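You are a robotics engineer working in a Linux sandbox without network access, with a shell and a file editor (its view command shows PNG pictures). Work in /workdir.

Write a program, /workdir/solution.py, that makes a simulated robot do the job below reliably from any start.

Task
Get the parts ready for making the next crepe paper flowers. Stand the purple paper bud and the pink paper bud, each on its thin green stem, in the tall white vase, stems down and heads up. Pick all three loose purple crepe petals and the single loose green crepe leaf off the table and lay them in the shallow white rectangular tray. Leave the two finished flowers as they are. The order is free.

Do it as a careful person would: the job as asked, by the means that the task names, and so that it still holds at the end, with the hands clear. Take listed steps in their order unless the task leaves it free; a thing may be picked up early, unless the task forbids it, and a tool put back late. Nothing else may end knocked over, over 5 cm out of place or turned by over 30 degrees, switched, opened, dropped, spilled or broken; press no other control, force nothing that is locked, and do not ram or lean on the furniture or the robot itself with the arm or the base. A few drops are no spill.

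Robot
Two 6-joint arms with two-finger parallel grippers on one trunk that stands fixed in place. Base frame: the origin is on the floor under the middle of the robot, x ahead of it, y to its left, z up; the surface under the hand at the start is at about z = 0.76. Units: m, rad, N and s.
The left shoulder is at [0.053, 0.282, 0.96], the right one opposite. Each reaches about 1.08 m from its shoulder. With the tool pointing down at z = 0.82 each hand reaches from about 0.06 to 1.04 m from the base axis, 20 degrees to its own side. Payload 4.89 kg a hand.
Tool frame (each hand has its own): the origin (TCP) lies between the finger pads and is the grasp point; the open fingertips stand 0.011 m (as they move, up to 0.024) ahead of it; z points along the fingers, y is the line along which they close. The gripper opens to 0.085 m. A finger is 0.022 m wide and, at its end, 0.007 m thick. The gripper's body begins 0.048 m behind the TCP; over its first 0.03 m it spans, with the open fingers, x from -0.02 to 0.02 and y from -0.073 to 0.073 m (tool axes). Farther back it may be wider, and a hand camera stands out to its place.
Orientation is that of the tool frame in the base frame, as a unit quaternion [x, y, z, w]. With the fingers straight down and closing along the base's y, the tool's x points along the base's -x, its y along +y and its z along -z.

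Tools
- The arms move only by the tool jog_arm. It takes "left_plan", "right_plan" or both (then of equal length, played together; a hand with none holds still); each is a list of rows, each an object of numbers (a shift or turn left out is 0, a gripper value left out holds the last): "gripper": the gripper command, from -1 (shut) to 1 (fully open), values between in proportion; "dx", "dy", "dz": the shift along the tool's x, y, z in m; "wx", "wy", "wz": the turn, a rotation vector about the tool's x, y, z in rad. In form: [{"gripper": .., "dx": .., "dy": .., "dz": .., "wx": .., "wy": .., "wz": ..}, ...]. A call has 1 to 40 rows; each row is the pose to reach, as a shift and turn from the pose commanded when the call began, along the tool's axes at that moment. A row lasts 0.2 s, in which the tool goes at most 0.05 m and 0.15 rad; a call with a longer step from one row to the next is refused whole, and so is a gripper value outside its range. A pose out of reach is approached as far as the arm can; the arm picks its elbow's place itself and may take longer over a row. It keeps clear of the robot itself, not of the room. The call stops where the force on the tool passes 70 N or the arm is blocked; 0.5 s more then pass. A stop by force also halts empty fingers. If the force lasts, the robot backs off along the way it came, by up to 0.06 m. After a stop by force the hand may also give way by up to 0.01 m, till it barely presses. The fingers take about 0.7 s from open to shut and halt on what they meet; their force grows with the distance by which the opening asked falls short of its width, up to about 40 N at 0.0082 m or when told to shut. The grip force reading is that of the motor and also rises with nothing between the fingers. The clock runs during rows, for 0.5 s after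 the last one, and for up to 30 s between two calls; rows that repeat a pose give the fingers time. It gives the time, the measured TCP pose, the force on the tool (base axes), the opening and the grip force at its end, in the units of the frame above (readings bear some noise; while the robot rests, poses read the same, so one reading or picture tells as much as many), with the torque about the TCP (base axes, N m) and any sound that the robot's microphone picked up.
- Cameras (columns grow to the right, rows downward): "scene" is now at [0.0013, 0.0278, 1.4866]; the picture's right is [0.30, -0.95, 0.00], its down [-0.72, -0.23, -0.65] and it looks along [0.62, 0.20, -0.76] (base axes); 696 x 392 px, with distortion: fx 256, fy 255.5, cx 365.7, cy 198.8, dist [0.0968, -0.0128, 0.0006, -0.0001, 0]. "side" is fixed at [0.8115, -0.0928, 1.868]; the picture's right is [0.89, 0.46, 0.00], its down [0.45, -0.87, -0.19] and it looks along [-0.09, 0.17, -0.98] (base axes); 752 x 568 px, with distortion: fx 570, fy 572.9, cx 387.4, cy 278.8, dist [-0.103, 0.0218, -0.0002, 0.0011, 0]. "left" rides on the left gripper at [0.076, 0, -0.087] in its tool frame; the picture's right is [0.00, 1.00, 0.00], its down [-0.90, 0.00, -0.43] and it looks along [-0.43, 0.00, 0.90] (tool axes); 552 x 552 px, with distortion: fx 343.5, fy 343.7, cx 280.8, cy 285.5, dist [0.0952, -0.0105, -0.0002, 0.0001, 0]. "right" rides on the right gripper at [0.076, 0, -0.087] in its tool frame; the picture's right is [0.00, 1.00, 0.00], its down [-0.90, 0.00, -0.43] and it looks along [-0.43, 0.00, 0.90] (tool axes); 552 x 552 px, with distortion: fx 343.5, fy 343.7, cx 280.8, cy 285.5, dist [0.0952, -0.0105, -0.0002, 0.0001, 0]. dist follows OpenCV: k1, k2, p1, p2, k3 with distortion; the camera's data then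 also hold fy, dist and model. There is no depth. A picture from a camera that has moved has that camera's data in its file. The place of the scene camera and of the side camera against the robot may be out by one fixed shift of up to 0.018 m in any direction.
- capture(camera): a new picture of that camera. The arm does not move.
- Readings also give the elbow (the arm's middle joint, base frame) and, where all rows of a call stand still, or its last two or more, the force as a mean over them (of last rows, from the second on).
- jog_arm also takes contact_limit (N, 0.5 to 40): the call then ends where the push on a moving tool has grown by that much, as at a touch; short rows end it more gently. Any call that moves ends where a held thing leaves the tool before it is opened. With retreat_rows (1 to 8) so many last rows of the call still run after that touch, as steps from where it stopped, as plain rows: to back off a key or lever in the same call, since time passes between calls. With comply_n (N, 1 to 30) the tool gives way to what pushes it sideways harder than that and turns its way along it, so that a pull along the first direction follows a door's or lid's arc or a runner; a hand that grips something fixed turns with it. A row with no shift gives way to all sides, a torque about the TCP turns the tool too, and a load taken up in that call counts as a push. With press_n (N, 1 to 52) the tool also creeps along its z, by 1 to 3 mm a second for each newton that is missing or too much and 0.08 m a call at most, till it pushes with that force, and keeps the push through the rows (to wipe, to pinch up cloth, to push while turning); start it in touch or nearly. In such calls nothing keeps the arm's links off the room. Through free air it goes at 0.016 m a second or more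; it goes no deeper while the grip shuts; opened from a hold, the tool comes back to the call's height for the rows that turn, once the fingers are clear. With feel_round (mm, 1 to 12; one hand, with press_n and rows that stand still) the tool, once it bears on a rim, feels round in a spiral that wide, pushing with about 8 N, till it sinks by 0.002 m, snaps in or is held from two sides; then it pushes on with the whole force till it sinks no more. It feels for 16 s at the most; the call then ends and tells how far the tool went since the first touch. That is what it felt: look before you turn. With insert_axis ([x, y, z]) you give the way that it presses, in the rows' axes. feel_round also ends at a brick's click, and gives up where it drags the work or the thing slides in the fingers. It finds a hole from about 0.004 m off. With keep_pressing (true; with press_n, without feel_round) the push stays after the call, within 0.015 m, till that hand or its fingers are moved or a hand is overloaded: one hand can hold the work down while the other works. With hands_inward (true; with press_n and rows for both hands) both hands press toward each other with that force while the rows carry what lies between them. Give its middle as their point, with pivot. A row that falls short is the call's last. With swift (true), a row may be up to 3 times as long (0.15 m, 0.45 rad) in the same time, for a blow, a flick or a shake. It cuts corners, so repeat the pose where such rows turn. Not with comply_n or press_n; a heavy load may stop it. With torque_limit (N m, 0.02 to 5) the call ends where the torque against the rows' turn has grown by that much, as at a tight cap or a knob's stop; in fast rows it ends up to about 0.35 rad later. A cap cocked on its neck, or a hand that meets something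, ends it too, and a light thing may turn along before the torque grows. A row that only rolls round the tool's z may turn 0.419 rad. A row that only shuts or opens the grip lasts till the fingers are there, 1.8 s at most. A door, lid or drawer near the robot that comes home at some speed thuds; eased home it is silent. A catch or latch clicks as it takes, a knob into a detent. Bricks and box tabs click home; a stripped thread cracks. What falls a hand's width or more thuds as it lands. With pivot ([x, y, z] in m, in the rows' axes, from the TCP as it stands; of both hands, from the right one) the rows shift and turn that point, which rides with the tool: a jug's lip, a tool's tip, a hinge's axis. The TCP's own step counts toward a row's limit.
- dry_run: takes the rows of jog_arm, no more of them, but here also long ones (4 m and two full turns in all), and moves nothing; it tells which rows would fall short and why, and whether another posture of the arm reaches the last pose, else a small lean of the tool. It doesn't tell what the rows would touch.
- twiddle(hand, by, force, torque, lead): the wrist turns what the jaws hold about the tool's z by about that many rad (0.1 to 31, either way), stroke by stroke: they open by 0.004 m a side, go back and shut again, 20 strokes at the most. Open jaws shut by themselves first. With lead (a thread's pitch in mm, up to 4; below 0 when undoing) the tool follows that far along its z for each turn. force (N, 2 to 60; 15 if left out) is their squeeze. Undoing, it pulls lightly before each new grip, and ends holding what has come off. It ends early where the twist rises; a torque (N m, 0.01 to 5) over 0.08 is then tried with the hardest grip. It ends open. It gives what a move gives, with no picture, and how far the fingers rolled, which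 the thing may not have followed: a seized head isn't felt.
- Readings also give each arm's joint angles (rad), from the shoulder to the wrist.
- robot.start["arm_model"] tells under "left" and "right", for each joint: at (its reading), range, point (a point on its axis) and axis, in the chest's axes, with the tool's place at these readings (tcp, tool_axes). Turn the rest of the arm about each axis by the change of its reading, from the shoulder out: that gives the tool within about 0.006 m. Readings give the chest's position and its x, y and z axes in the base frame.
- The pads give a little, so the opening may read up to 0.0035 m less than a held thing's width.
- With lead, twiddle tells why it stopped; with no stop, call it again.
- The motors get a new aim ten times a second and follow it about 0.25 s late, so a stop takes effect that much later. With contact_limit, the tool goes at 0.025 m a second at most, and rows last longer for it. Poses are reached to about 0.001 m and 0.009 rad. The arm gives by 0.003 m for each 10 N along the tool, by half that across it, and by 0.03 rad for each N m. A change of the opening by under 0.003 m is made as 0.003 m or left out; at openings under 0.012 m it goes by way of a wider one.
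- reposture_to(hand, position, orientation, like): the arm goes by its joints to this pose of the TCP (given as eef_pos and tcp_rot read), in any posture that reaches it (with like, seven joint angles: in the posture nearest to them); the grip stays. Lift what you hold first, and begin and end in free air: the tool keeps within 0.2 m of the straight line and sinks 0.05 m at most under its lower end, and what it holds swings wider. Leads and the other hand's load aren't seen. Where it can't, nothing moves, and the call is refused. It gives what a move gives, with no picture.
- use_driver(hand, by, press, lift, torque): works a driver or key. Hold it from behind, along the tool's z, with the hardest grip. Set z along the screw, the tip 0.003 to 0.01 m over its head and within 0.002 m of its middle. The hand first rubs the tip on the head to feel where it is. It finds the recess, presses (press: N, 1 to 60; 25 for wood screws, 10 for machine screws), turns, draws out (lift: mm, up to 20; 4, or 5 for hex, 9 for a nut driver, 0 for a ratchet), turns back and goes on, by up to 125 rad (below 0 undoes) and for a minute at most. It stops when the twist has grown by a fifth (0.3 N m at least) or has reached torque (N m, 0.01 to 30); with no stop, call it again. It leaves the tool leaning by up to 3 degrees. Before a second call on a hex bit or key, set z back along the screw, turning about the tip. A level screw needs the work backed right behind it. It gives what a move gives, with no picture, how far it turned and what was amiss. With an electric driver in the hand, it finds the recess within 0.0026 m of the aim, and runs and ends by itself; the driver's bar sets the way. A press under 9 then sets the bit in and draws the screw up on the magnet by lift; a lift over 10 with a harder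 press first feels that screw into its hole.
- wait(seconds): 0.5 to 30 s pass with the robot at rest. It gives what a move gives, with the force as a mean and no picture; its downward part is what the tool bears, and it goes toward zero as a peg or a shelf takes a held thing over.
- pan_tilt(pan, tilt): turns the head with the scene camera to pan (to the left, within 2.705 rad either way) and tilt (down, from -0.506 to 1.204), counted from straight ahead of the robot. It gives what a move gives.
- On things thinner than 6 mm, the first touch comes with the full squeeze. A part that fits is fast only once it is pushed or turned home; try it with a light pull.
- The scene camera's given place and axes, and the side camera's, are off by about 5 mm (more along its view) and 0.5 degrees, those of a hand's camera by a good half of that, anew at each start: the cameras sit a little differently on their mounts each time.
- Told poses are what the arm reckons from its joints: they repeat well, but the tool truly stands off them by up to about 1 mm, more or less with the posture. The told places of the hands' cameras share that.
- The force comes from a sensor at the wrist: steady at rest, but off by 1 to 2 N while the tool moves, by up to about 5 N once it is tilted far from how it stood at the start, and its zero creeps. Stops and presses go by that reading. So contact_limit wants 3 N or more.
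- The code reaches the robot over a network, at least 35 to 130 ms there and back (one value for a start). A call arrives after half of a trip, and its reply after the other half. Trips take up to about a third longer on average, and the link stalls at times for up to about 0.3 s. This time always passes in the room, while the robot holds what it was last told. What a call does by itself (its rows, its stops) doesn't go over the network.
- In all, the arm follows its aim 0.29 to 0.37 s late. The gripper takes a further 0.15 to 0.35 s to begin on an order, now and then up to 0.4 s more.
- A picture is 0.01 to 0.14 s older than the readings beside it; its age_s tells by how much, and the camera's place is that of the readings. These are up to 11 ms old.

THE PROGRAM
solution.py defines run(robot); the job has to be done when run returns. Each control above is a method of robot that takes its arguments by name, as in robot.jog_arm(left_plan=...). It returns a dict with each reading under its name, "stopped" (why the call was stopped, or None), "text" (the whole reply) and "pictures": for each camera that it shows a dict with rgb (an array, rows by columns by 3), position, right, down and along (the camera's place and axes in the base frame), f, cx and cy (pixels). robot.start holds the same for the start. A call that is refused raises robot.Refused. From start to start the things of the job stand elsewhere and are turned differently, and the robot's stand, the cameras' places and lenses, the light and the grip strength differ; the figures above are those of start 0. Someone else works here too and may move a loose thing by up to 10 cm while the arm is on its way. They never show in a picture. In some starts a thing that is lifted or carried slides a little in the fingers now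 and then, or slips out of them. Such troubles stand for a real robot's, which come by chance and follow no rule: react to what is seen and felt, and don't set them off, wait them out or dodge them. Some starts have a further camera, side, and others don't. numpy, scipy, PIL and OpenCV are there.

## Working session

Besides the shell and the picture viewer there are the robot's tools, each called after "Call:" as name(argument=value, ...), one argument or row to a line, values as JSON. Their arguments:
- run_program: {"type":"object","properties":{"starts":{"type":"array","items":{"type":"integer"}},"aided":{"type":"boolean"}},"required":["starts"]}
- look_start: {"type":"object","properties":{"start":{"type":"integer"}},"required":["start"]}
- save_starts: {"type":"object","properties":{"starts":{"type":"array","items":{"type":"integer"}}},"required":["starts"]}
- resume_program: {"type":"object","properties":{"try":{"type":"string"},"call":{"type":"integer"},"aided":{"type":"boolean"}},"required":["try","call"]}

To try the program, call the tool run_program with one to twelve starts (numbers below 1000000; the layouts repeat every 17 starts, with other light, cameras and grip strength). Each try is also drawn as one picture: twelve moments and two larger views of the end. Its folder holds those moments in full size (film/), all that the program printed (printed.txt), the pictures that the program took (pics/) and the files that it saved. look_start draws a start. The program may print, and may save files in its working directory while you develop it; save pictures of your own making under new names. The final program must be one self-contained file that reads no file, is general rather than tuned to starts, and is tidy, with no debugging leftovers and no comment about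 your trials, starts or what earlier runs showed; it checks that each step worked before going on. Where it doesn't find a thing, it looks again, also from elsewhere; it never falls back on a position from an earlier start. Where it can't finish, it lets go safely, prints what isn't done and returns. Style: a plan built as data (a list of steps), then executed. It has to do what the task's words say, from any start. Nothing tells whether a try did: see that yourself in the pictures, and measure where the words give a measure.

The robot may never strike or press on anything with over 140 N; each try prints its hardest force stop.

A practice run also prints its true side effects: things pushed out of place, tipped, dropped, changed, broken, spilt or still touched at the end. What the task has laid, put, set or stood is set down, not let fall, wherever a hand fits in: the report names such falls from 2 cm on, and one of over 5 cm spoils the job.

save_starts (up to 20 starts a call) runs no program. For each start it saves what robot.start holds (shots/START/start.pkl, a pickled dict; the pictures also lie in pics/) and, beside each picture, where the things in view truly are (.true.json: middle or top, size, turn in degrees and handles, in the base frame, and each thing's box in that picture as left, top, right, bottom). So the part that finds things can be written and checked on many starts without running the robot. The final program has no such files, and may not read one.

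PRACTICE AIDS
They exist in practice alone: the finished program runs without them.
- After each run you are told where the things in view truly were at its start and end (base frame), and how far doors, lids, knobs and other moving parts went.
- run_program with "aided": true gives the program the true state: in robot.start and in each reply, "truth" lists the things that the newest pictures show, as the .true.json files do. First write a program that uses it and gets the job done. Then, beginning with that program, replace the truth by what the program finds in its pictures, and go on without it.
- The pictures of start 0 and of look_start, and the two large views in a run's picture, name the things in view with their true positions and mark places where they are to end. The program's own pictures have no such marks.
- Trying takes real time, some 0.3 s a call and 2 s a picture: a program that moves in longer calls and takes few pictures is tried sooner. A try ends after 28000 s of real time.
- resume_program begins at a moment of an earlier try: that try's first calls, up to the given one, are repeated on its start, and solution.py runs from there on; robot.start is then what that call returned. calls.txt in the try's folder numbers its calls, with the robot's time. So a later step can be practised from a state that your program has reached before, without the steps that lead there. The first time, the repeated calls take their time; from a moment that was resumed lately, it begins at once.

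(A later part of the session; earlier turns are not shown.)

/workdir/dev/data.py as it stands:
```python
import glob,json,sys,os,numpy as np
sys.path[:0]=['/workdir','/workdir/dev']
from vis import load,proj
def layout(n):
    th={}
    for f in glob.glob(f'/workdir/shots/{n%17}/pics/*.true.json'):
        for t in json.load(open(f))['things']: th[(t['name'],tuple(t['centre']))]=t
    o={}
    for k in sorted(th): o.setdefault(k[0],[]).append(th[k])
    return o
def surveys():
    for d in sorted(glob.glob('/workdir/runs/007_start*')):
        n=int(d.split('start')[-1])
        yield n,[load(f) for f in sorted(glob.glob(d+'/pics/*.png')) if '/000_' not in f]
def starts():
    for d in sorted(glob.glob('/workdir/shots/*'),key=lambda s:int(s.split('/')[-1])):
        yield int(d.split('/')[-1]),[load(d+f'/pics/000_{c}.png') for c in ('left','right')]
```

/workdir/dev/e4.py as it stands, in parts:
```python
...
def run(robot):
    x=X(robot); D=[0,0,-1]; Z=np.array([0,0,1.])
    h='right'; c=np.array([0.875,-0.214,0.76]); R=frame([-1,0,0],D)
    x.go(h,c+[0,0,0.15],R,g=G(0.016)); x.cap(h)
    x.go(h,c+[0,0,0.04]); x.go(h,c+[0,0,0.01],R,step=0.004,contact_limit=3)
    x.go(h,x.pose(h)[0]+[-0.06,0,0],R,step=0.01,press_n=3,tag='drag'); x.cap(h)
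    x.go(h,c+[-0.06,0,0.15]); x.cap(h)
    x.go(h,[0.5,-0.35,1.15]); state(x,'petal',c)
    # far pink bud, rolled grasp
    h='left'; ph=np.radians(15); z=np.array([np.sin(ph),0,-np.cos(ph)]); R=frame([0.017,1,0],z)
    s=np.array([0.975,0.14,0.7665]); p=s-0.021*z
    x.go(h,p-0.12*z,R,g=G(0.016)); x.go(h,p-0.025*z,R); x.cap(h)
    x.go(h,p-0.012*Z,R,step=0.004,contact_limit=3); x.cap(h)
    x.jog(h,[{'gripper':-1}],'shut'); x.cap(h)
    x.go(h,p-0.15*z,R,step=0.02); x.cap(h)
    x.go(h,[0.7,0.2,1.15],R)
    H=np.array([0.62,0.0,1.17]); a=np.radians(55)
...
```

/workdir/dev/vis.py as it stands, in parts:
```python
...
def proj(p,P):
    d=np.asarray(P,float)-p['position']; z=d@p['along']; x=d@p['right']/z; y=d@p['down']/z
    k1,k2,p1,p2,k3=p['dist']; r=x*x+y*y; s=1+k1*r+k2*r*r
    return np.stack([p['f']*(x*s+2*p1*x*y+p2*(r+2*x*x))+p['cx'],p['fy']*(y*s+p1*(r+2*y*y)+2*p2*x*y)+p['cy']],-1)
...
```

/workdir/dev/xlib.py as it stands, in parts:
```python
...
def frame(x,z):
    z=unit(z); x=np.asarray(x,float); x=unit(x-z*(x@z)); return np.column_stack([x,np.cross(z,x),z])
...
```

```bash
mkdir -p /workdir/src; cd /workdir; cat > src/a_head.py <<'E'
"""Lay the loose crepe petals and the leaf in the tray, and stand both paper buds in the vase.

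Paper pieces are taken by their edges and only arched, so that they spring flat again. A piece
that lies too near to something else is first slid clear under the fingertips. A bud is picked
up by its stem, passed to the other hand, which holds it just below the head, and lowered into
the vase. Everything is found with the two hand cameras, and looked at again just before use.

Units are m and rad, in the robot's base frame. A pose is a 4 x 4 matrix.
"""
from collections import namedtuple
from itertools import product

import cv2
import numpy as np
from scipy.ndimage import map_coordinates
from scipy.spatial.distance import cdist
from scipy.spatial.transform import Rotation

Step = namedtuple("Step", "action thing")

PLAN = [
    Step("lay_in_tray", "leaf"),
    Step("lay_in_tray", "petal"),
    Step("lay_in_tray", "petal"),
    Step("lay_in_tray", "petal"),
    Step("stand_in_vase", "purple bud"),
    Step("stand_in_vase", "pink bud"),
]
TRIES_PER_STEP = 5
ROUNDS = 3

# The table and the things on it. Heights count from the table top.
TABLE = 0.76
CLUTTER_HEIGHT = 0.08
VASE_HEIGHTS = np.array([0.0, 0.02, 0.06, 0.10, 0.12, 0.14, 0.16, 0.175, 0.19])
VASE_RADII = np.array([0.035, 0.039, 0.043, 0.047, 0.0465, 0.041, 0.034, 0.030, 0.031])
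VASE_WALL, VASE_FLOOR, VASE_HEIGHT = 0.005, 0.008, 0.19
TRAY_HALF = np.array([0.085, 0.0625])
TRAY_FLOOR, TRAY_HEIGHT = 0.004, 0.022
STEM_LENGTH, HEAD_MIDDLE, BUD_LENGTH = 0.19, 0.2155, 0.247
STEM_RADIUS, HEAD_RADIUS = 0.0022, 0.0125

# A paper piece: its colour, its size, and the jaw opening that arches it without a crease.
Paper = namedtuple("Paper", "colour length width area arch")
PAPERS = {
    "petal": Paper("purple", 0.088, 0.047, 0.0027, 0.031),
    "leaf": Paper("green", 0.160, 0.030, 0.0031, 0.019),
}
BUDS = {"purple bud": "purple", "pink bud": "pink"}

# The hands.
HANDS = ("left", "right")
WIDE = 0.085
FINGER_REACH, FINGER_HALF = 0.024, 0.011
CAMERA_IN_TOOL = np.array([0.076, 0.0, -0.087])
HOVER = TABLE + CLUTTER_HEIGHT + 0.035
CRUISE = TABLE + 0.31
SHELF_FRONT, SHELF_BOTTOM = 0.92, 1.32

UP = np.array([0.0, 0.0, 1.0])


class Failed(Exception):
    """A step did not work; the message tells what was seen or felt."""


# ---------------------------------------------------------------- geometry

def unit(v):
    v = np.asarray(v, float)
    return v / np.maximum(np.linalg.norm(v, axis=-1, keepdims=True), 1e-9)


def dot(a, b):
    return np.sum(a * b, axis=-1)


def level(v):
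    """The horizontal part of a vector."""
    return v * np.array([1.0, 1.0, 0.0])


def span(v):
    """The horizontal length of a vector."""
    return np.linalg.norm(level(v), axis=-1)


def heading(angle):
    return np.stack([np.cos(angle), np.sin(angle), np.zeros_like(angle)], axis=-1)


def bearing(v):
    return np.arctan2(v[..., 1], v[..., 0])


def at_height(point, z):
    return level(point) + z * UP


def turned(v, axis, angle):
    return Rotation.from_rotvec(unit(axis) * angle).apply(v)


def either_way(*values):
    """The values with both signs, in the order given."""
    return [sign * v for v in values for sign in ((1, -1) if v else (1,))]


def pose(point, x, z):
    """The pose at a point with this z axis and its x axis as near as can be to the given one."""
    z = unit(z)
    x = unit(x - z * dot(x, z)[..., None])
    matrix = np.zeros(z.shape[:-1] + (4, 4))
    matrix[..., :3, :] = np.stack([x, np.cross(z, x), z, point], axis=-1)
    matrix[..., 3, 3] = 1.0
    return matrix


def origin(matrix):
    return matrix[..., :3, 3]


def shifted(matrix, shift):
    moved = matrix.copy()
    moved[..., :3, 3] += shift
    return moved


def raised_to(matrix, z):
    return shifted(matrix, (z - matrix[2, 3]) * UP)


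def placed(matrix, points):
    """Points given in the frame of a pose (or of many), in the base frame."""
    return points @ np.swapaxes(matrix[..., :3, :3], -1, -2) + origin(matrix)[..., None, :]


def grid(*axes):
    return np.stack(np.meshgrid(*axes, indexing="ij"), axis=-1).reshape(-1, len(axes))


def steps(reach, step):
    count = int(round(reach / step))
    return np.arange(-count, count + 1) * step


E
cat > src/b_see.py <<'E'
# ---------------------------------------------------------------- seeing

Tray = namedtuple("Tray", "middle yaw")
Piece = namedtuple("Piece", "middle axis length width outline")
Bud = namedtuple("Bud", "middle axis")


def on_bud(bud, along):
    """The point of a bud that lies so far from the lower end of its stem."""
    return bud.middle + np.multiply.outer(np.asarray(along) - BUD_LENGTH / 2, bud.axis)


class Picture:
    """A picture of a hand camera, sorted by colour, with the camera's geometry."""

    def __init__(self, data, opening):
        self.eye = np.array(data["position"], float)
        self.axes = np.array([data["right"], data["down"], data["along"]], float)
        self.focal = np.array([data["f"], data.get("fy", data["f"])], float)
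        self.centre = np.array([data["cx"], data["cy"]], float)
        self.dist = np.array(data.get("dist", np.zeros(5)), float)
        rgb = cv2.GaussianBlur(np.asarray(data["rgb"], np.float32) / 255, (0, 0), 0.7)
        hue, saturation, value = cv2.split(cv2.cvtColor(rgb, cv2.COLOR_RGB2HSV))
        chroma = saturation * value
        self.masks = {
            "purple": (hue > 255) & (hue < 314) & (saturation < 0.7) & (chroma > 0.2),
            "pink": (hue > 322) & (saturation > 0.5) & (chroma > 0.25),
            "green": (hue > 62) & (hue < 135) & (saturation > 0.3) & (chroma > 0.13),
            "white": (saturation < 0.25) & (value > 0.62),
            "coloured": (saturation > 0.36) & (value > 0.2) & ((hue < 150) | (hue > 250)),
        }
        self.grey = rgb.min(axis=2)
        self.neutral = ((saturation < 0.3) & (value > 0.3)).astype(np.float32)
        self.seen = ~self._own_hand(opening)

    def _own_hand(self, opening):
        """The pixels that the camera's own gripper covers."""
        half, tip = opening / 2, finger_reach(opening)
        pad = grid([-0.012, 0.012], [half - 0.001, half + 0.009], [tip + 0.002, tip - 0.04])
        link = np.vstack([grid([-0.018, 0.018], [half - 0.001, half + 0.027], [tip - 0.036]),
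                          grid([-0.02, 0.02], [min(half, 0.03) - 0.001, 0.075], [-0.052])])
        palm = grid([-0.02, 0.02], [0.0, 0.075], [-0.052])
        tool_to_camera = np.array([[0, 1, 0], [-0.903, 0, -0.43], [-0.43, 0, 0.903]])
        mask = np.zeros(self.grey.shape, np.uint8)
        for part, side in product((pad, link, palm), (1, -1)):
            local = (part * [1, side, 1] - CAMERA_IN_TOOL) @ tool_to_camera.T
            corners = local[:, :2] / local[:, 2:] * self.focal + self.centre
            cv2.fillConvexPoly(mask, cv2.convexHull(corners.astype(np.int32)), 1)
        return cv2.dilate(mask, np.ones((15, 15), np.uint8)) > 0

    def project(self, points):
        """The pixels of points (far outside the picture if out of view), and their depths."""
        local = (points - self.eye) @ self.axes.T
        depth = local[..., 2]
        xy = local[..., :2] / np.maximum(depth, 1e-3)[..., None]
        r2 = np.minimum(dot(xy, xy), 2.5)[..., None]
        return xy * (1 + self.dist[0] * r2 + self.dist[1] * r2 ** 2) * self.focal + self.centre, depth

    def lift(self, pixels, point, normal=UP):
        """Where the rays of pixels meet the plane through a point."""
        bent = (np.asarray(pixels, float) - self.centre) / self.focal
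        xy = bent
        for _ in range(6):
            r2 = dot(xy, xy)[..., None]
            xy = bent / (1 + self.dist[0] * r2 + self.dist[1] * r2 ** 2)
        rays = xy @ self.axes[:2] + self.axes[2]
        return self.eye + rays * (((point - self.eye) @ normal) / (rays @ normal))[..., None]

    def sample(self, image, points):
        """The values of an image at the places of points; 0 outside the picture."""
        pixels, _ = self.project(points)
        return map_coordinates(np.asarray(image, np.float32), [pixels[..., 1], pixels[..., 0]], order=1)

    def outlines(self, mask):
        contours, _ = cv2.findContours(mask.astype(np.uint8), cv2.RETR_EXTERNAL, cv2.CHAIN_APPROX_NONE)
        return [c[:, 0].astype(float) for c in contours if len(c) >= 12]

    def covered_by(self, loops, grow=0):
        """The pixels inside the hull of each set of points."""
        mask = np.zeros(self.grey.shape, np.uint8)
        for loop in loops:
            pixels, depth = self.project(loop)
            if depth.min() > 0.02:
                cv2.fillConvexPoly(mask, cv2.convexHull(np.rint(pixels).astype(np.int32)), 1)
        return cv2.dilate(mask, np.ones((2 * grow + 1,) * 2, np.uint8)) > 0


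def shape_of(outline, normal=UP):
    """Area, centroid and long axis of a closed outline that lies in a plane."""
    first = unit(np.cross(normal, np.eye(3)[np.argmin(np.abs(normal))]))
    basis = np.array([first, np.cross(normal, first)])
    m = cv2.moments(((outline - outline[0]) @ basis.T * 1000).astype(np.float32))
    area = max(m["m00"], 1e-6)
    angle = 0.5 * np.arctan2(2 * m["mu11"], m["mu20"] - m["mu02"])
    centroid = outline[0] + np.array([m["m10"], m["m01"]]) @ basis / area / 1000
    return area * 1e-6, centroid, np.array([np.cos(angle), np.sin(angle)]) @ basis


def find_pieces(picture, kind):
    """The loose petals or leaves that a picture shows whole."""
    paper, found = PAPERS[kind], []
    others = picture.masks["coloured"] & ~picture.masks["purple"] & ~picture.masks["green"]
    for pixels in picture.outlines(picture.masks[paper.colour] & picture.seen):
        outline = picture.lift(pixels, (TABLE + 0.003) * UP)
        area, centroid, axis = shape_of(outline)
        along, across = (outline - centroid) @ axis, (outline - centroid) @ np.cross(UP, axis)
        length, width = np.ptp(along), np.ptp(across)
        if not (0.85 < length / paper.length < 1.15 and 0.45 < width / paper.width < 1.3
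                and 0.45 < area / paper.area < 1.3 and area > 0.5 * length * width):
            continue
        halo = centroid + (outline - centroid) + 0.007 * unit(outline - centroid)
        if picture.sample(picture.seen, halo).min() < 0.5:
            continue
        if kind == "leaf" and picture.sample(picture.masks["pink"] & others, halo).max() > 0.5:
            continue
        middle = at_height(centroid + axis * (along.max() + along.min()) / 2, TABLE)
        found.append(Piece(middle, axis, length, width, outline))
    return found


def find_bud(picture, kind, point, normal):
    """The bud of this kind that lies in a plane: a head of its colour on a thin green line."""
    head_mask = picture.masks[BUDS[kind]] & picture.seen
    green = cv2.GaussianBlur(picture.masks["green"].astype(np.float32), (0, 0), 1.0)
    stem = np.linspace(0.02, HEAD_MIDDLE - 0.005, 40)[2:]
    best, best_score = None, 0.4
    for pixels in picture.outlines(head_mask):
        outline = picture.lift(pixels, point, normal)
        area, head, long_axis = shape_of(outline, normal)
        if not 0.0005 < area < 0.0019 or picture.project(head)[1] < 0:
            continue
        angles, offsets = grid(steps(np.pi, 0.006), steps(0.004, 0.001)).T
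        down = (np.outer(np.cos(angles), long_axis) + np.outer(np.sin(angles), np.cross(normal, long_axis)))
        aside = np.cross(normal, down)[:, None]
        lines = head + offsets[:, None, None] * aside + stem[:, None] * down[:, None]
        flanks = picture.sample(green, lines + 0.008 * aside) + picture.sample(green, lines - 0.008 * aside)
        shown = np.maximum(picture.sample(picture.seen, lines).sum(axis=1), 0.5 * len(stem))
        scores = (picture.sample(green, lines) - 0.6 * flanks).sum(axis=1) / shown
        scores[np.abs(np.cos(angles)) < 0.6] = 0
        k = np.argmax(scores)
        if scores[k] > best_score:
            axis = -down[k]
            middle = head + offsets[k] * aside[k, 0] - (HEAD_MIDDLE - BUD_LENGTH / 2) * axis
            best, best_score = Bud(middle, axis), scores[k]
    return best


def find_lying_bud(picture, kind):
    """The bud of this kind as it rests on the table, on its head and on the end of its stem."""
    bud = find_bud(picture, kind, (TABLE + 0.009) * UP, UP)
    if bud is None:
        return None
    end, head = picture.project(on_bud(bud, [0.0, HEAD_MIDDLE]))[0]
    end, head = picture.lift(end, (TABLE + STEM_RADIUS) * UP), picture.lift(head, (TABLE + 0.011) * UP)
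    axis = unit(head - end)
    return Bud(head - (HEAD_MIDDLE - BUD_LENGTH / 2) * axis, axis)


def vase_rings(middle, count=24):
    """Circles round the vase at the heights of its profile."""
    ring = heading(np.linspace(0, 2 * np.pi, count, endpoint=False))
    return middle + VASE_HEIGHTS[:, None, None] * UP + VASE_RADII[:, None, None] * ring


def vase_edge(picture, places):
    """Points on the vase with outward directions, and which of them lie on its outline."""
    points = vase_rings(np.zeros(3)).reshape(-1, 3) + at_height(places, TABLE)[:, None]
    outward = unit(level(vase_rings(np.zeros(3)).reshape(-1, 3)))
    rays = points - picture.eye
    on_outline = np.ones(points.shape[:2], bool)
    for height, radius in zip(VASE_HEIGHTS, VASE_RADII):
        crossing = picture.eye + rays * ((TABLE + height - picture.eye[2]) / rays[..., 2])[..., None]
        on_outline &= span(crossing - places[:, None]) > radius - 0.0008
    return points, outward, on_outline


def tray_rim(tray, inset=0.0):
    """Points along the tray's rim, and their outward directions."""
    sides = np.linspace(-0.8, 0.8, 12)
    local = np.vstack([grid([-1, 1], sides), grid(sides, [-1, 1])])
    outward = np.where(np.abs(local) == 1, local, 0.0)
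    basis = np.stack([heading(tray.yaw), heading(tray.yaw + np.pi / 2)], axis=-2)
    middle = at_height(tray.middle, TABLE + TRAY_HEIGHT)[..., None, :]
    return middle + (local * TRAY_HALF - inset * outward) @ basis, outward @ basis


def tray_edge(picture, places):
    points, outward = tray_rim(Tray(places, places[:, 2]))
    return points, outward, np.ones(points.shape[:2], bool)


def edge_match(pictures, edge, places, band):
    """How well white meets dark along a thing's outline at each place, and how much of it shows."""
    total, shown = np.zeros(len(places)), np.zeros(len(places))
    for picture in pictures:
        points, outward, on_outline = edge(picture, places)
        inner, outer = points - band * outward, points + band * outward
        weight = on_outline * picture.sample(picture.seen, outer) / on_outline.sum(axis=1, keepdims=True)
        step = picture.sample(picture.grey, inner) - picture.sample(picture.grey, outer)
        total += (weight * np.tanh(step / 0.15) * picture.sample(picture.neutral, inner)).sum(axis=1)
        shown += weight.sum(axis=1)
    return total / (shown + 0.15), shown


def fit_edge(pictures, edge, places, turn_step):
    """The best of the places (x, y, yaw) for a white thing, refined; None if none fits."""
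    if not len(places):
        return None
    scores, _ = edge_match(pictures, edge, places, 0.007)
    best, best_score = None, 0.45
    for _ in range(3):
        place = places[np.argmax(scores)]
        scores[span(places - place) < 0.04] = -1
        for step, band in ((0.003, 0.004), (0.001, 0.0025)):
            turns = steps(3, 1) * step * turn_step if turn_step else [0.0]
            near = place + grid(steps(3 * step, step), steps(3 * step, step), turns)
            fine, _ = edge_match(pictures, edge, near, band)
            place = near[np.argmax(fine)]
        if fine.max() > best_score:
            best, best_score = place, fine.max()
    return best


def where_shown(pictures, places, offsets, mask_of):
    """The places at which a mask holds at these offsets, in most of the pictures that show them."""
    points = at_height(places, TABLE)[:, None] + offsets
    hits = sum(p.sample(mask_of(p) & p.seen, points).sum(axis=1) for p in pictures)
    shown = sum(p.sample(p.seen, points).sum(axis=1) for p in pictures)
    return places[(shown > 0.4 * len(offsets)) & (hits > 0.6 * shown)]


def search_area(near, reach):
    """Places a centimetre apart: round a point, or all over the reachable part of the table."""
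    if near is None:
        return grid(np.arange(0.25, 1.12, 0.01), np.arange(-0.75, 0.65, 0.01), [0.0])
    return level(near) + grid(steps(reach, 0.01), steps(reach, 0.01), [0.0])


def find_vase(pictures, near=None, reach=0.12):
    """The middle of the vase's foot."""
    body = vase_rings(np.zeros(3), 6)[[1, 3, 5]].reshape(-1, 3) * [0.85, 0.85, 1]
    places = where_shown(pictures, search_area(near, reach), body, lambda p: (p.neutral > 0) & (p.grey > 0.42))
    place = fit_edge(pictures, vase_edge, places, 0)
    return None if place is None else at_height(place, TABLE)


def find_tray(pictures, near=None, reach=0.12):
    floor = grid(steps(0.04, 0.02), steps(0.04, 0.02), [TRAY_HEIGHT])
    places = where_shown(pictures, search_area(near, reach), floor,
                         lambda p: p.masks["white"] | p.masks["purple"] | p.masks["green"])
    places = where_shown(pictures, places, floor * [1.2, 1.2, 1],
                         lambda p: cv2.dilate(p.masks["white"].astype(np.uint8), np.ones((41, 41))) > 0)
    turned_places = (places[:, None] + np.outer(np.arange(0, np.pi, np.pi / 20), UP)).reshape(-1, 3)
    place = fit_edge(pictures, tray_edge, turned_places, 10)
    return None if place is None else Tray(at_height(place, TABLE), place[2])


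E
cat > /tmp/fr.py <<'E'
def finger_reach(opening):
    return FINGER_REACH - 0.013 * (opening / WIDE) ** 3
E
cat src/a_head.py /tmp/fr.py src/b_see.py > dev/sol.py
cat > dev/t_see.py <<'E'
import sys,time; sys.path[:0]=['/workdir/dev']
from data import *; import sol as S, itertools, cv2
np.set_printoptions(precision=1,suppress=True)
for n,ps in itertools.chain(surveys(),starts() if len(sys.argv)>1 else []):
    L=layout(n); t=time.time(); P=[S.Picture(p,0.085) for p in ps]
    v=S.find_vase(P); t1=time.time(); tr=S.find_tray(P); t2=time.time()
    s=f'{n} '
    if v is None: s+='vase NONE'
    else: s+='vase %s %.2f'%((v-L['tall vase'][0]['centre'])[:2]*1000,S.edge_match(P,S.vase_edge,v[None],0.0025)[0][0])
    T=L['petal tray'][0]
    if tr is None: s+=' tray NONE'
    else: s+=' tray %s %.1f %.2f'%((tr.middle-T['centre'])[:2]*1000,(np.degrees(tr.yaw)-T['yaw']+90)%180-90,S.edge_match(P,S.tray_edge,np.array([[*tr.middle[:2],tr.yaw]]),0.0025)[0][0])
    for k,nm in (('petal','crepe petal'),('leaf','crepe leaf')):
        F=[f for p in P for f in S.find_pieces(p,k)]; C=np.array([t['centre'] for t in L[nm]])
        d=np.array([S.span(C-f.middle) for f in F]).reshape(-1,len(C))
        s+=f' {k} {(d<0.02).sum(0)} fp{(d.min(1)>0.02).sum()} e{d.min(1).max()*1000 if len(d) else 0:.0f}'
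        if len(F): s+=' %.0fx%.0f'%(np.median([f.length for f in F])*1000,np.median([f.width for f in F])*1000)
    for k,T in zip(S.BUDS,L['paper bud']):
        F=[b for b in (S.find_lying_bud(p,k) for p in P) if b is not None]
        s+=f' {k[:3]} '+','.join('%.0f/%.1f'%(S.span(b.middle-T['centre'])*1000,np.degrees(S.bearing(b.axis))-T['yaw']) for b in F)
    print(s,'t %.1f %.1f %.1f'%(t1-t,t2-t1,time.time()-t2))
E
python3 dev/t_see.py
```

```text
34 vase [-2.  1.] 0.71 tray [-2.  1.] -0.4 0.66 petal [2 3 3] fp0 e9 88x46 leaf [0] fp0 e0 pur 2/-0.5,3/-0.0,6/0.5 pin 2/-0.4,4/-0.5,5/-2.7 t 0.6 0.8 1.3
35 vase [ 3. -1.] 0.83 tray [3. 3.] 0.0 0.70 petal [2 2 2] fp0 e5 88x47 leaf [1] fp0 e2 161x38 pur 4/-1.9,5/0.3,3/-0.5 pin 3/0.1,5/-0.0,3/-0.5 t 0.6 0.7 1.2
36 vase [-1.  3.] 0.76 tray [5. 1.] 0.6 0.57 petal [2 2 2] fp0 e6 87x46 leaf [0] fp0 e0 pur 6/0.1,5/-0.3 pin 6/0.1,5/-0.2 t 0.5 0.6 1.1
37 vase [-3. -2.] 0.89 tray [-3. -3.] -0.9 0.88 petal [2 3 3] fp0 e9 87x46 leaf [0] fp0 e0 pur 4/0.1 pin 3/-0.1,4/-0.4 t 0.5 0.5 0.9
38 vase [0. 0.] 0.84 tray [ 0. -2.] -0.1 0.85 petal [2 3 2] fp0 e9 86x45 leaf [0] fp0 e0 pur 3/-0.3,2/-0.1 pin 3/-0.2,2/-0.5,3/-3.9 t 0.5 0.6 1.1
39 vase [-7.  6.] 0.53 tray [1. 1.] -0.4 0.77 petal [2 2 3] fp0 e12 88x45 leaf [0] fp0 e0 pur 4/-0.2,3/-0.0 pin 5/0.2,3/0.0 t 0.5 0.6 1.2
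43 vase [-6. -5.] 0.63 tray [-3. -3.] 0.1 0.73 petal [2 2 2] fp0 e12 86x45 leaf [0] fp0 e0 pur 4/0.2,10/-0.2,6/0.1,7/0.2 pin 11/0.2,5/0.3,7/0.0 t 1.1 1.0 1.2
44 vase [2. 3.] 0.91 tray [0. 2.] -0.0 0.89 petal [2 3 3] fp0 e5 88x47 leaf [0] fp0 e0 pur 4/0.2,4/0.2 pin 4/-0.1,3/0.1,1/-0.2 t 0.5 0.8 1.2
46 vase [ 0. -1.] 0.81 tray [ 0. -1.] 0.6 0.87 petal [2 3 2] fp0 e5 89x47 leaf [0] fp0 e0 pur 2/-0.2,1/-0.4 pin 2/-0.1,2/-0.5 t 0.6 0.7 1.5
47 vase [0. 0.] 0.88 tray [0. 0.] 0.4 0.91 petal [2 2 2] fp0 e3 88x46 leaf [1] fp0 e2 159x38 pur 12/0.3,0/0.0,1/-0.1 pin 378/252.2,1/-0.2,2/0.1 t 0.7 0.7 1.4
48 vase [-1.  1.] 0.82 tray [-3.  0.] 0.4 0.91 petal [2 3 3] fp0 e10 88x46 leaf [0] fp0 e0 pur 4/-0.4,2/-0.8 pin 2/-0.1,3/-0.6 t 0.6 0.8 1.0
49 vase [ 0. -4.] 0.69 tray [ 1. -2.] -0.2 0.86 petal [2 2 2] fp0 e5 88x46 leaf [0] fp0 e0 pur 1/0.1 pin 5/0.1,3/-0.4 t 0.5 0.7 1.3
```

```bash
cd /workdir && ls -la . src dev && cat src/a_head.py && cat /tmp/fr.py
```

```text
.:
total 44
drwxr-xr-x  8 agent agent 4096 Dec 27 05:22 .
drwxr-xr-x 22 root  root  4096 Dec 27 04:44 ..
drwxr-xr-x  2 agent agent 4096 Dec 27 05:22 dev
-rw-r--r--  1 agent agent  526 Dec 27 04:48 mont.py
-rw-r--r--  1 agent agent  590 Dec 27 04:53 ov.py
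drwxr-xr-x  2 agent agent 4096 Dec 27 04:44 pics
drwxr-xr-x 18 agent agent 4096 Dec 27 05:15 runs
drwxr-xr-x 39 agent agent 4096 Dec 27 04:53 shots
-rw-r--r--  1 agent agent 2080 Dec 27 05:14 solution.py
drwxr-xr-x  2 agent agent 4096 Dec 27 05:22 src
drwxr-xr-x  3 agent agent 4096 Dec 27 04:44 start0

dev:
total 68
drwxr-xr-x 2 agent agent  4096 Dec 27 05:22 .
drwxr-xr-x 8 agent agent  4096 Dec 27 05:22 ..
-rw-r--r-- 1 agent agent   757 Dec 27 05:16 data.py
-rw-r--r-- 1 agent agent   792 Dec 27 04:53 e1.py
-rw-r--r-- 1 agent agent  2107 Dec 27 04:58 e2.py
-rw-r--r-- 1 agent agent  1464 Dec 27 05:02 e3.py
-rw-r--r-- 1 agent agent  2611 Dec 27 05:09 e4.py
-rw-r--r-- 1 agent agent   477 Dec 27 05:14 e5.py
-rw-r--r-- 1 agent agent   368 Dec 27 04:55 m.py
-rw-r--r-- 1 agent agent 17608 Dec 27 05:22 sol.py
-rw-r--r-- 1 agent agent  1534 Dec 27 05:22 t_see.py
-rw-r--r-- 1 agent agent  1310 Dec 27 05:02 vis.py
-rw-r--r-- 1 agent agent  1603 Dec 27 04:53 xlib.py

src:
total 32
drwxr-xr-x 2 agent agent  4096 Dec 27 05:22 .
drwxr-xr-x 8 agent agent  4096 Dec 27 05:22 ..
-rw-r--r-- 1 agent agent  4224 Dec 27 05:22 a_head.py
-rw-r--r-- 1 agent agent 13301 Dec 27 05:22 b_see.py
"""Lay the loose crepe petals and the leaf in the tray, and stand both paper buds in the vase.

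Paper pieces are taken by their edges and only arched, so that they spring flat again. A piece
that lies too near to something else is first slid clear under the fingertips. A bud is picked
up by its stem, passed to the other hand, which holds it just below the head, and lowered into
the vase. Everything is found with the two hand cameras, and looked at again just before use.

Units are m and rad, in the robot's base frame. A pose is a 4 x 4 matrix.
"""
from collections import namedtuple
from itertools import product

import cv2
import numpy as np
from scipy.ndimage import map_coordinates
from scipy.spatial.distance import cdist
from scipy.spatial.transform import Rotation

Step = namedtuple("Step", "action thing")

PLAN = [
    Step("lay_in_tray", "leaf"),
    Step("lay_in_tray", "petal"),
    Step("lay_in_tray", "petal"),
    Step("lay_in_tray", "petal"),
    Step("stand_in_vase", "purple bud"),
    Step("stand_in_vase", "pink bud"),
]
TRIES_PER_STEP = 5
ROUNDS = 3

# The table and the things on it. Heights count from the table top.
TABLE = 0.76
CLUTTER_HEIGHT = 0.08
VASE_HEIGHTS = np.array([0.0, 0.02, 0.06, 0.10, 0.12, 0.14, 0.16, 0.175, 0.19])
VASE_RADII = np.array([0.035, 0.039, 0.043, 0.047, 0.0465, 0.041, 0.034, 0.030, 0.031])
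VASE_WALL, VASE_FLOOR, VASE_HEIGHT = 0.005, 0.008, 0.19
TRAY_HALF = np.array([0.085, 0.0625])
TRAY_FLOOR, TRAY_HEIGHT = 0.004, 0.022
STEM_LENGTH, HEAD_MIDDLE, BUD_LENGTH = 0.19, 0.2155, 0.247
STEM_RADIUS, HEAD_RADIUS = 0.0022, 0.0125

# A paper piece: its colour, its size, and the jaw opening that arches it without a crease.
Paper = namedtuple("Paper", "colour length width area arch")
PAPERS = {
    "petal": Paper("purple", 0.088, 0.047, 0.0027, 0.031),
    "leaf": Paper("green", 0.160, 0.030, 0.0031, 0.019),
}
BUDS = {"purple bud": "purple", "pink bud": "pink"}

# The hands.
HANDS = ("left", "right")
WIDE = 0.085
FINGER_REACH, FINGER_HALF = 0.024, 0.011
CAMERA_IN_TOOL = np.array([0.076, 0.0, -0.087])
HOVER = TABLE + CLUTTER_HEIGHT + 0.035
CRUISE = TABLE + 0.31
SHELF_FRONT, SHELF_BOTTOM = 0.92, 1.32

UP = np.array([0.0, 0.0, 1.0])


class Failed(Exception):
    """A step did not work; the message tells what was seen or felt."""


# ---------------------------------------------------------------- geometry

def unit(v):
    v = np.asarray(v, float)
    return v / np.maximum(np.linalg.norm(v, axis=-1, keepdims=True), 1e-9)


def dot(a, b):
    return np.sum(a * b, axis=-1)


def level(v):
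    """The horizontal part of a vector."""
    return v * np.array([1.0, 1.0, 0.0])


def span(v):
    """The horizontal length of a vector."""
    return np.linalg.norm(level(v), axis=-1)


def heading(angle):
    return np.stack([np.cos(angle), np.sin(angle), np.zeros_like(angle)], axis=-1)


def bearing(v):
    return np.arctan2(v[..., 1], v[..., 0])


def at_height(point, z):
    return level(point) + z * UP


def turned(v, axis, angle):
    return Rotation.from_rotvec(unit(axis) * angle).apply(v)


def either_way(*values):
    """The values with both signs, in the order given."""
    return [sign * v for v in values for sign in ((1, -1) if v else (1,))]


def pose(point, x, z):
    """The pose at a point with this z axis and its x axis as near as can be to the given one."""
    z = unit(z)
    x = unit(x - z * dot(x, z)[..., None])
    matrix = np.zeros(z.shape[:-1] + (4, 4))
    matrix[..., :3, :] = np.stack([x, np.cross(z, x), z, point], axis=-1)
    matrix[..., 3, 3] = 1.0
    return matrix


def origin(matrix):
    return matrix[..., :3, 3]


def shifted(matrix, shift):
    moved = matrix.copy()
    moved[..., :3, 3] += shift
    return moved


def raised_to(matrix, z):
    return shifted(matrix, (z - matrix[2, 3]) * UP)


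def placed(matrix, points):
    """Points given in the frame of a pose (or of many), in the base frame."""
    return points @ np.swapaxes(matrix[..., :3, :3], -1, -2) + origin(matrix)[..., None, :]


def grid(*axes):
    return np.stack(np.meshgrid(*axes, indexing="ij"), axis=-1).reshape(-1, len(axes))


def steps(reach, step):
    count = int(round(reach / step))
    return np.arange(-count, count + 1) * step


def finger_reach(opening):
    return FINGER_REACH - 0.013 * (opening / WIDE) ** 3
```

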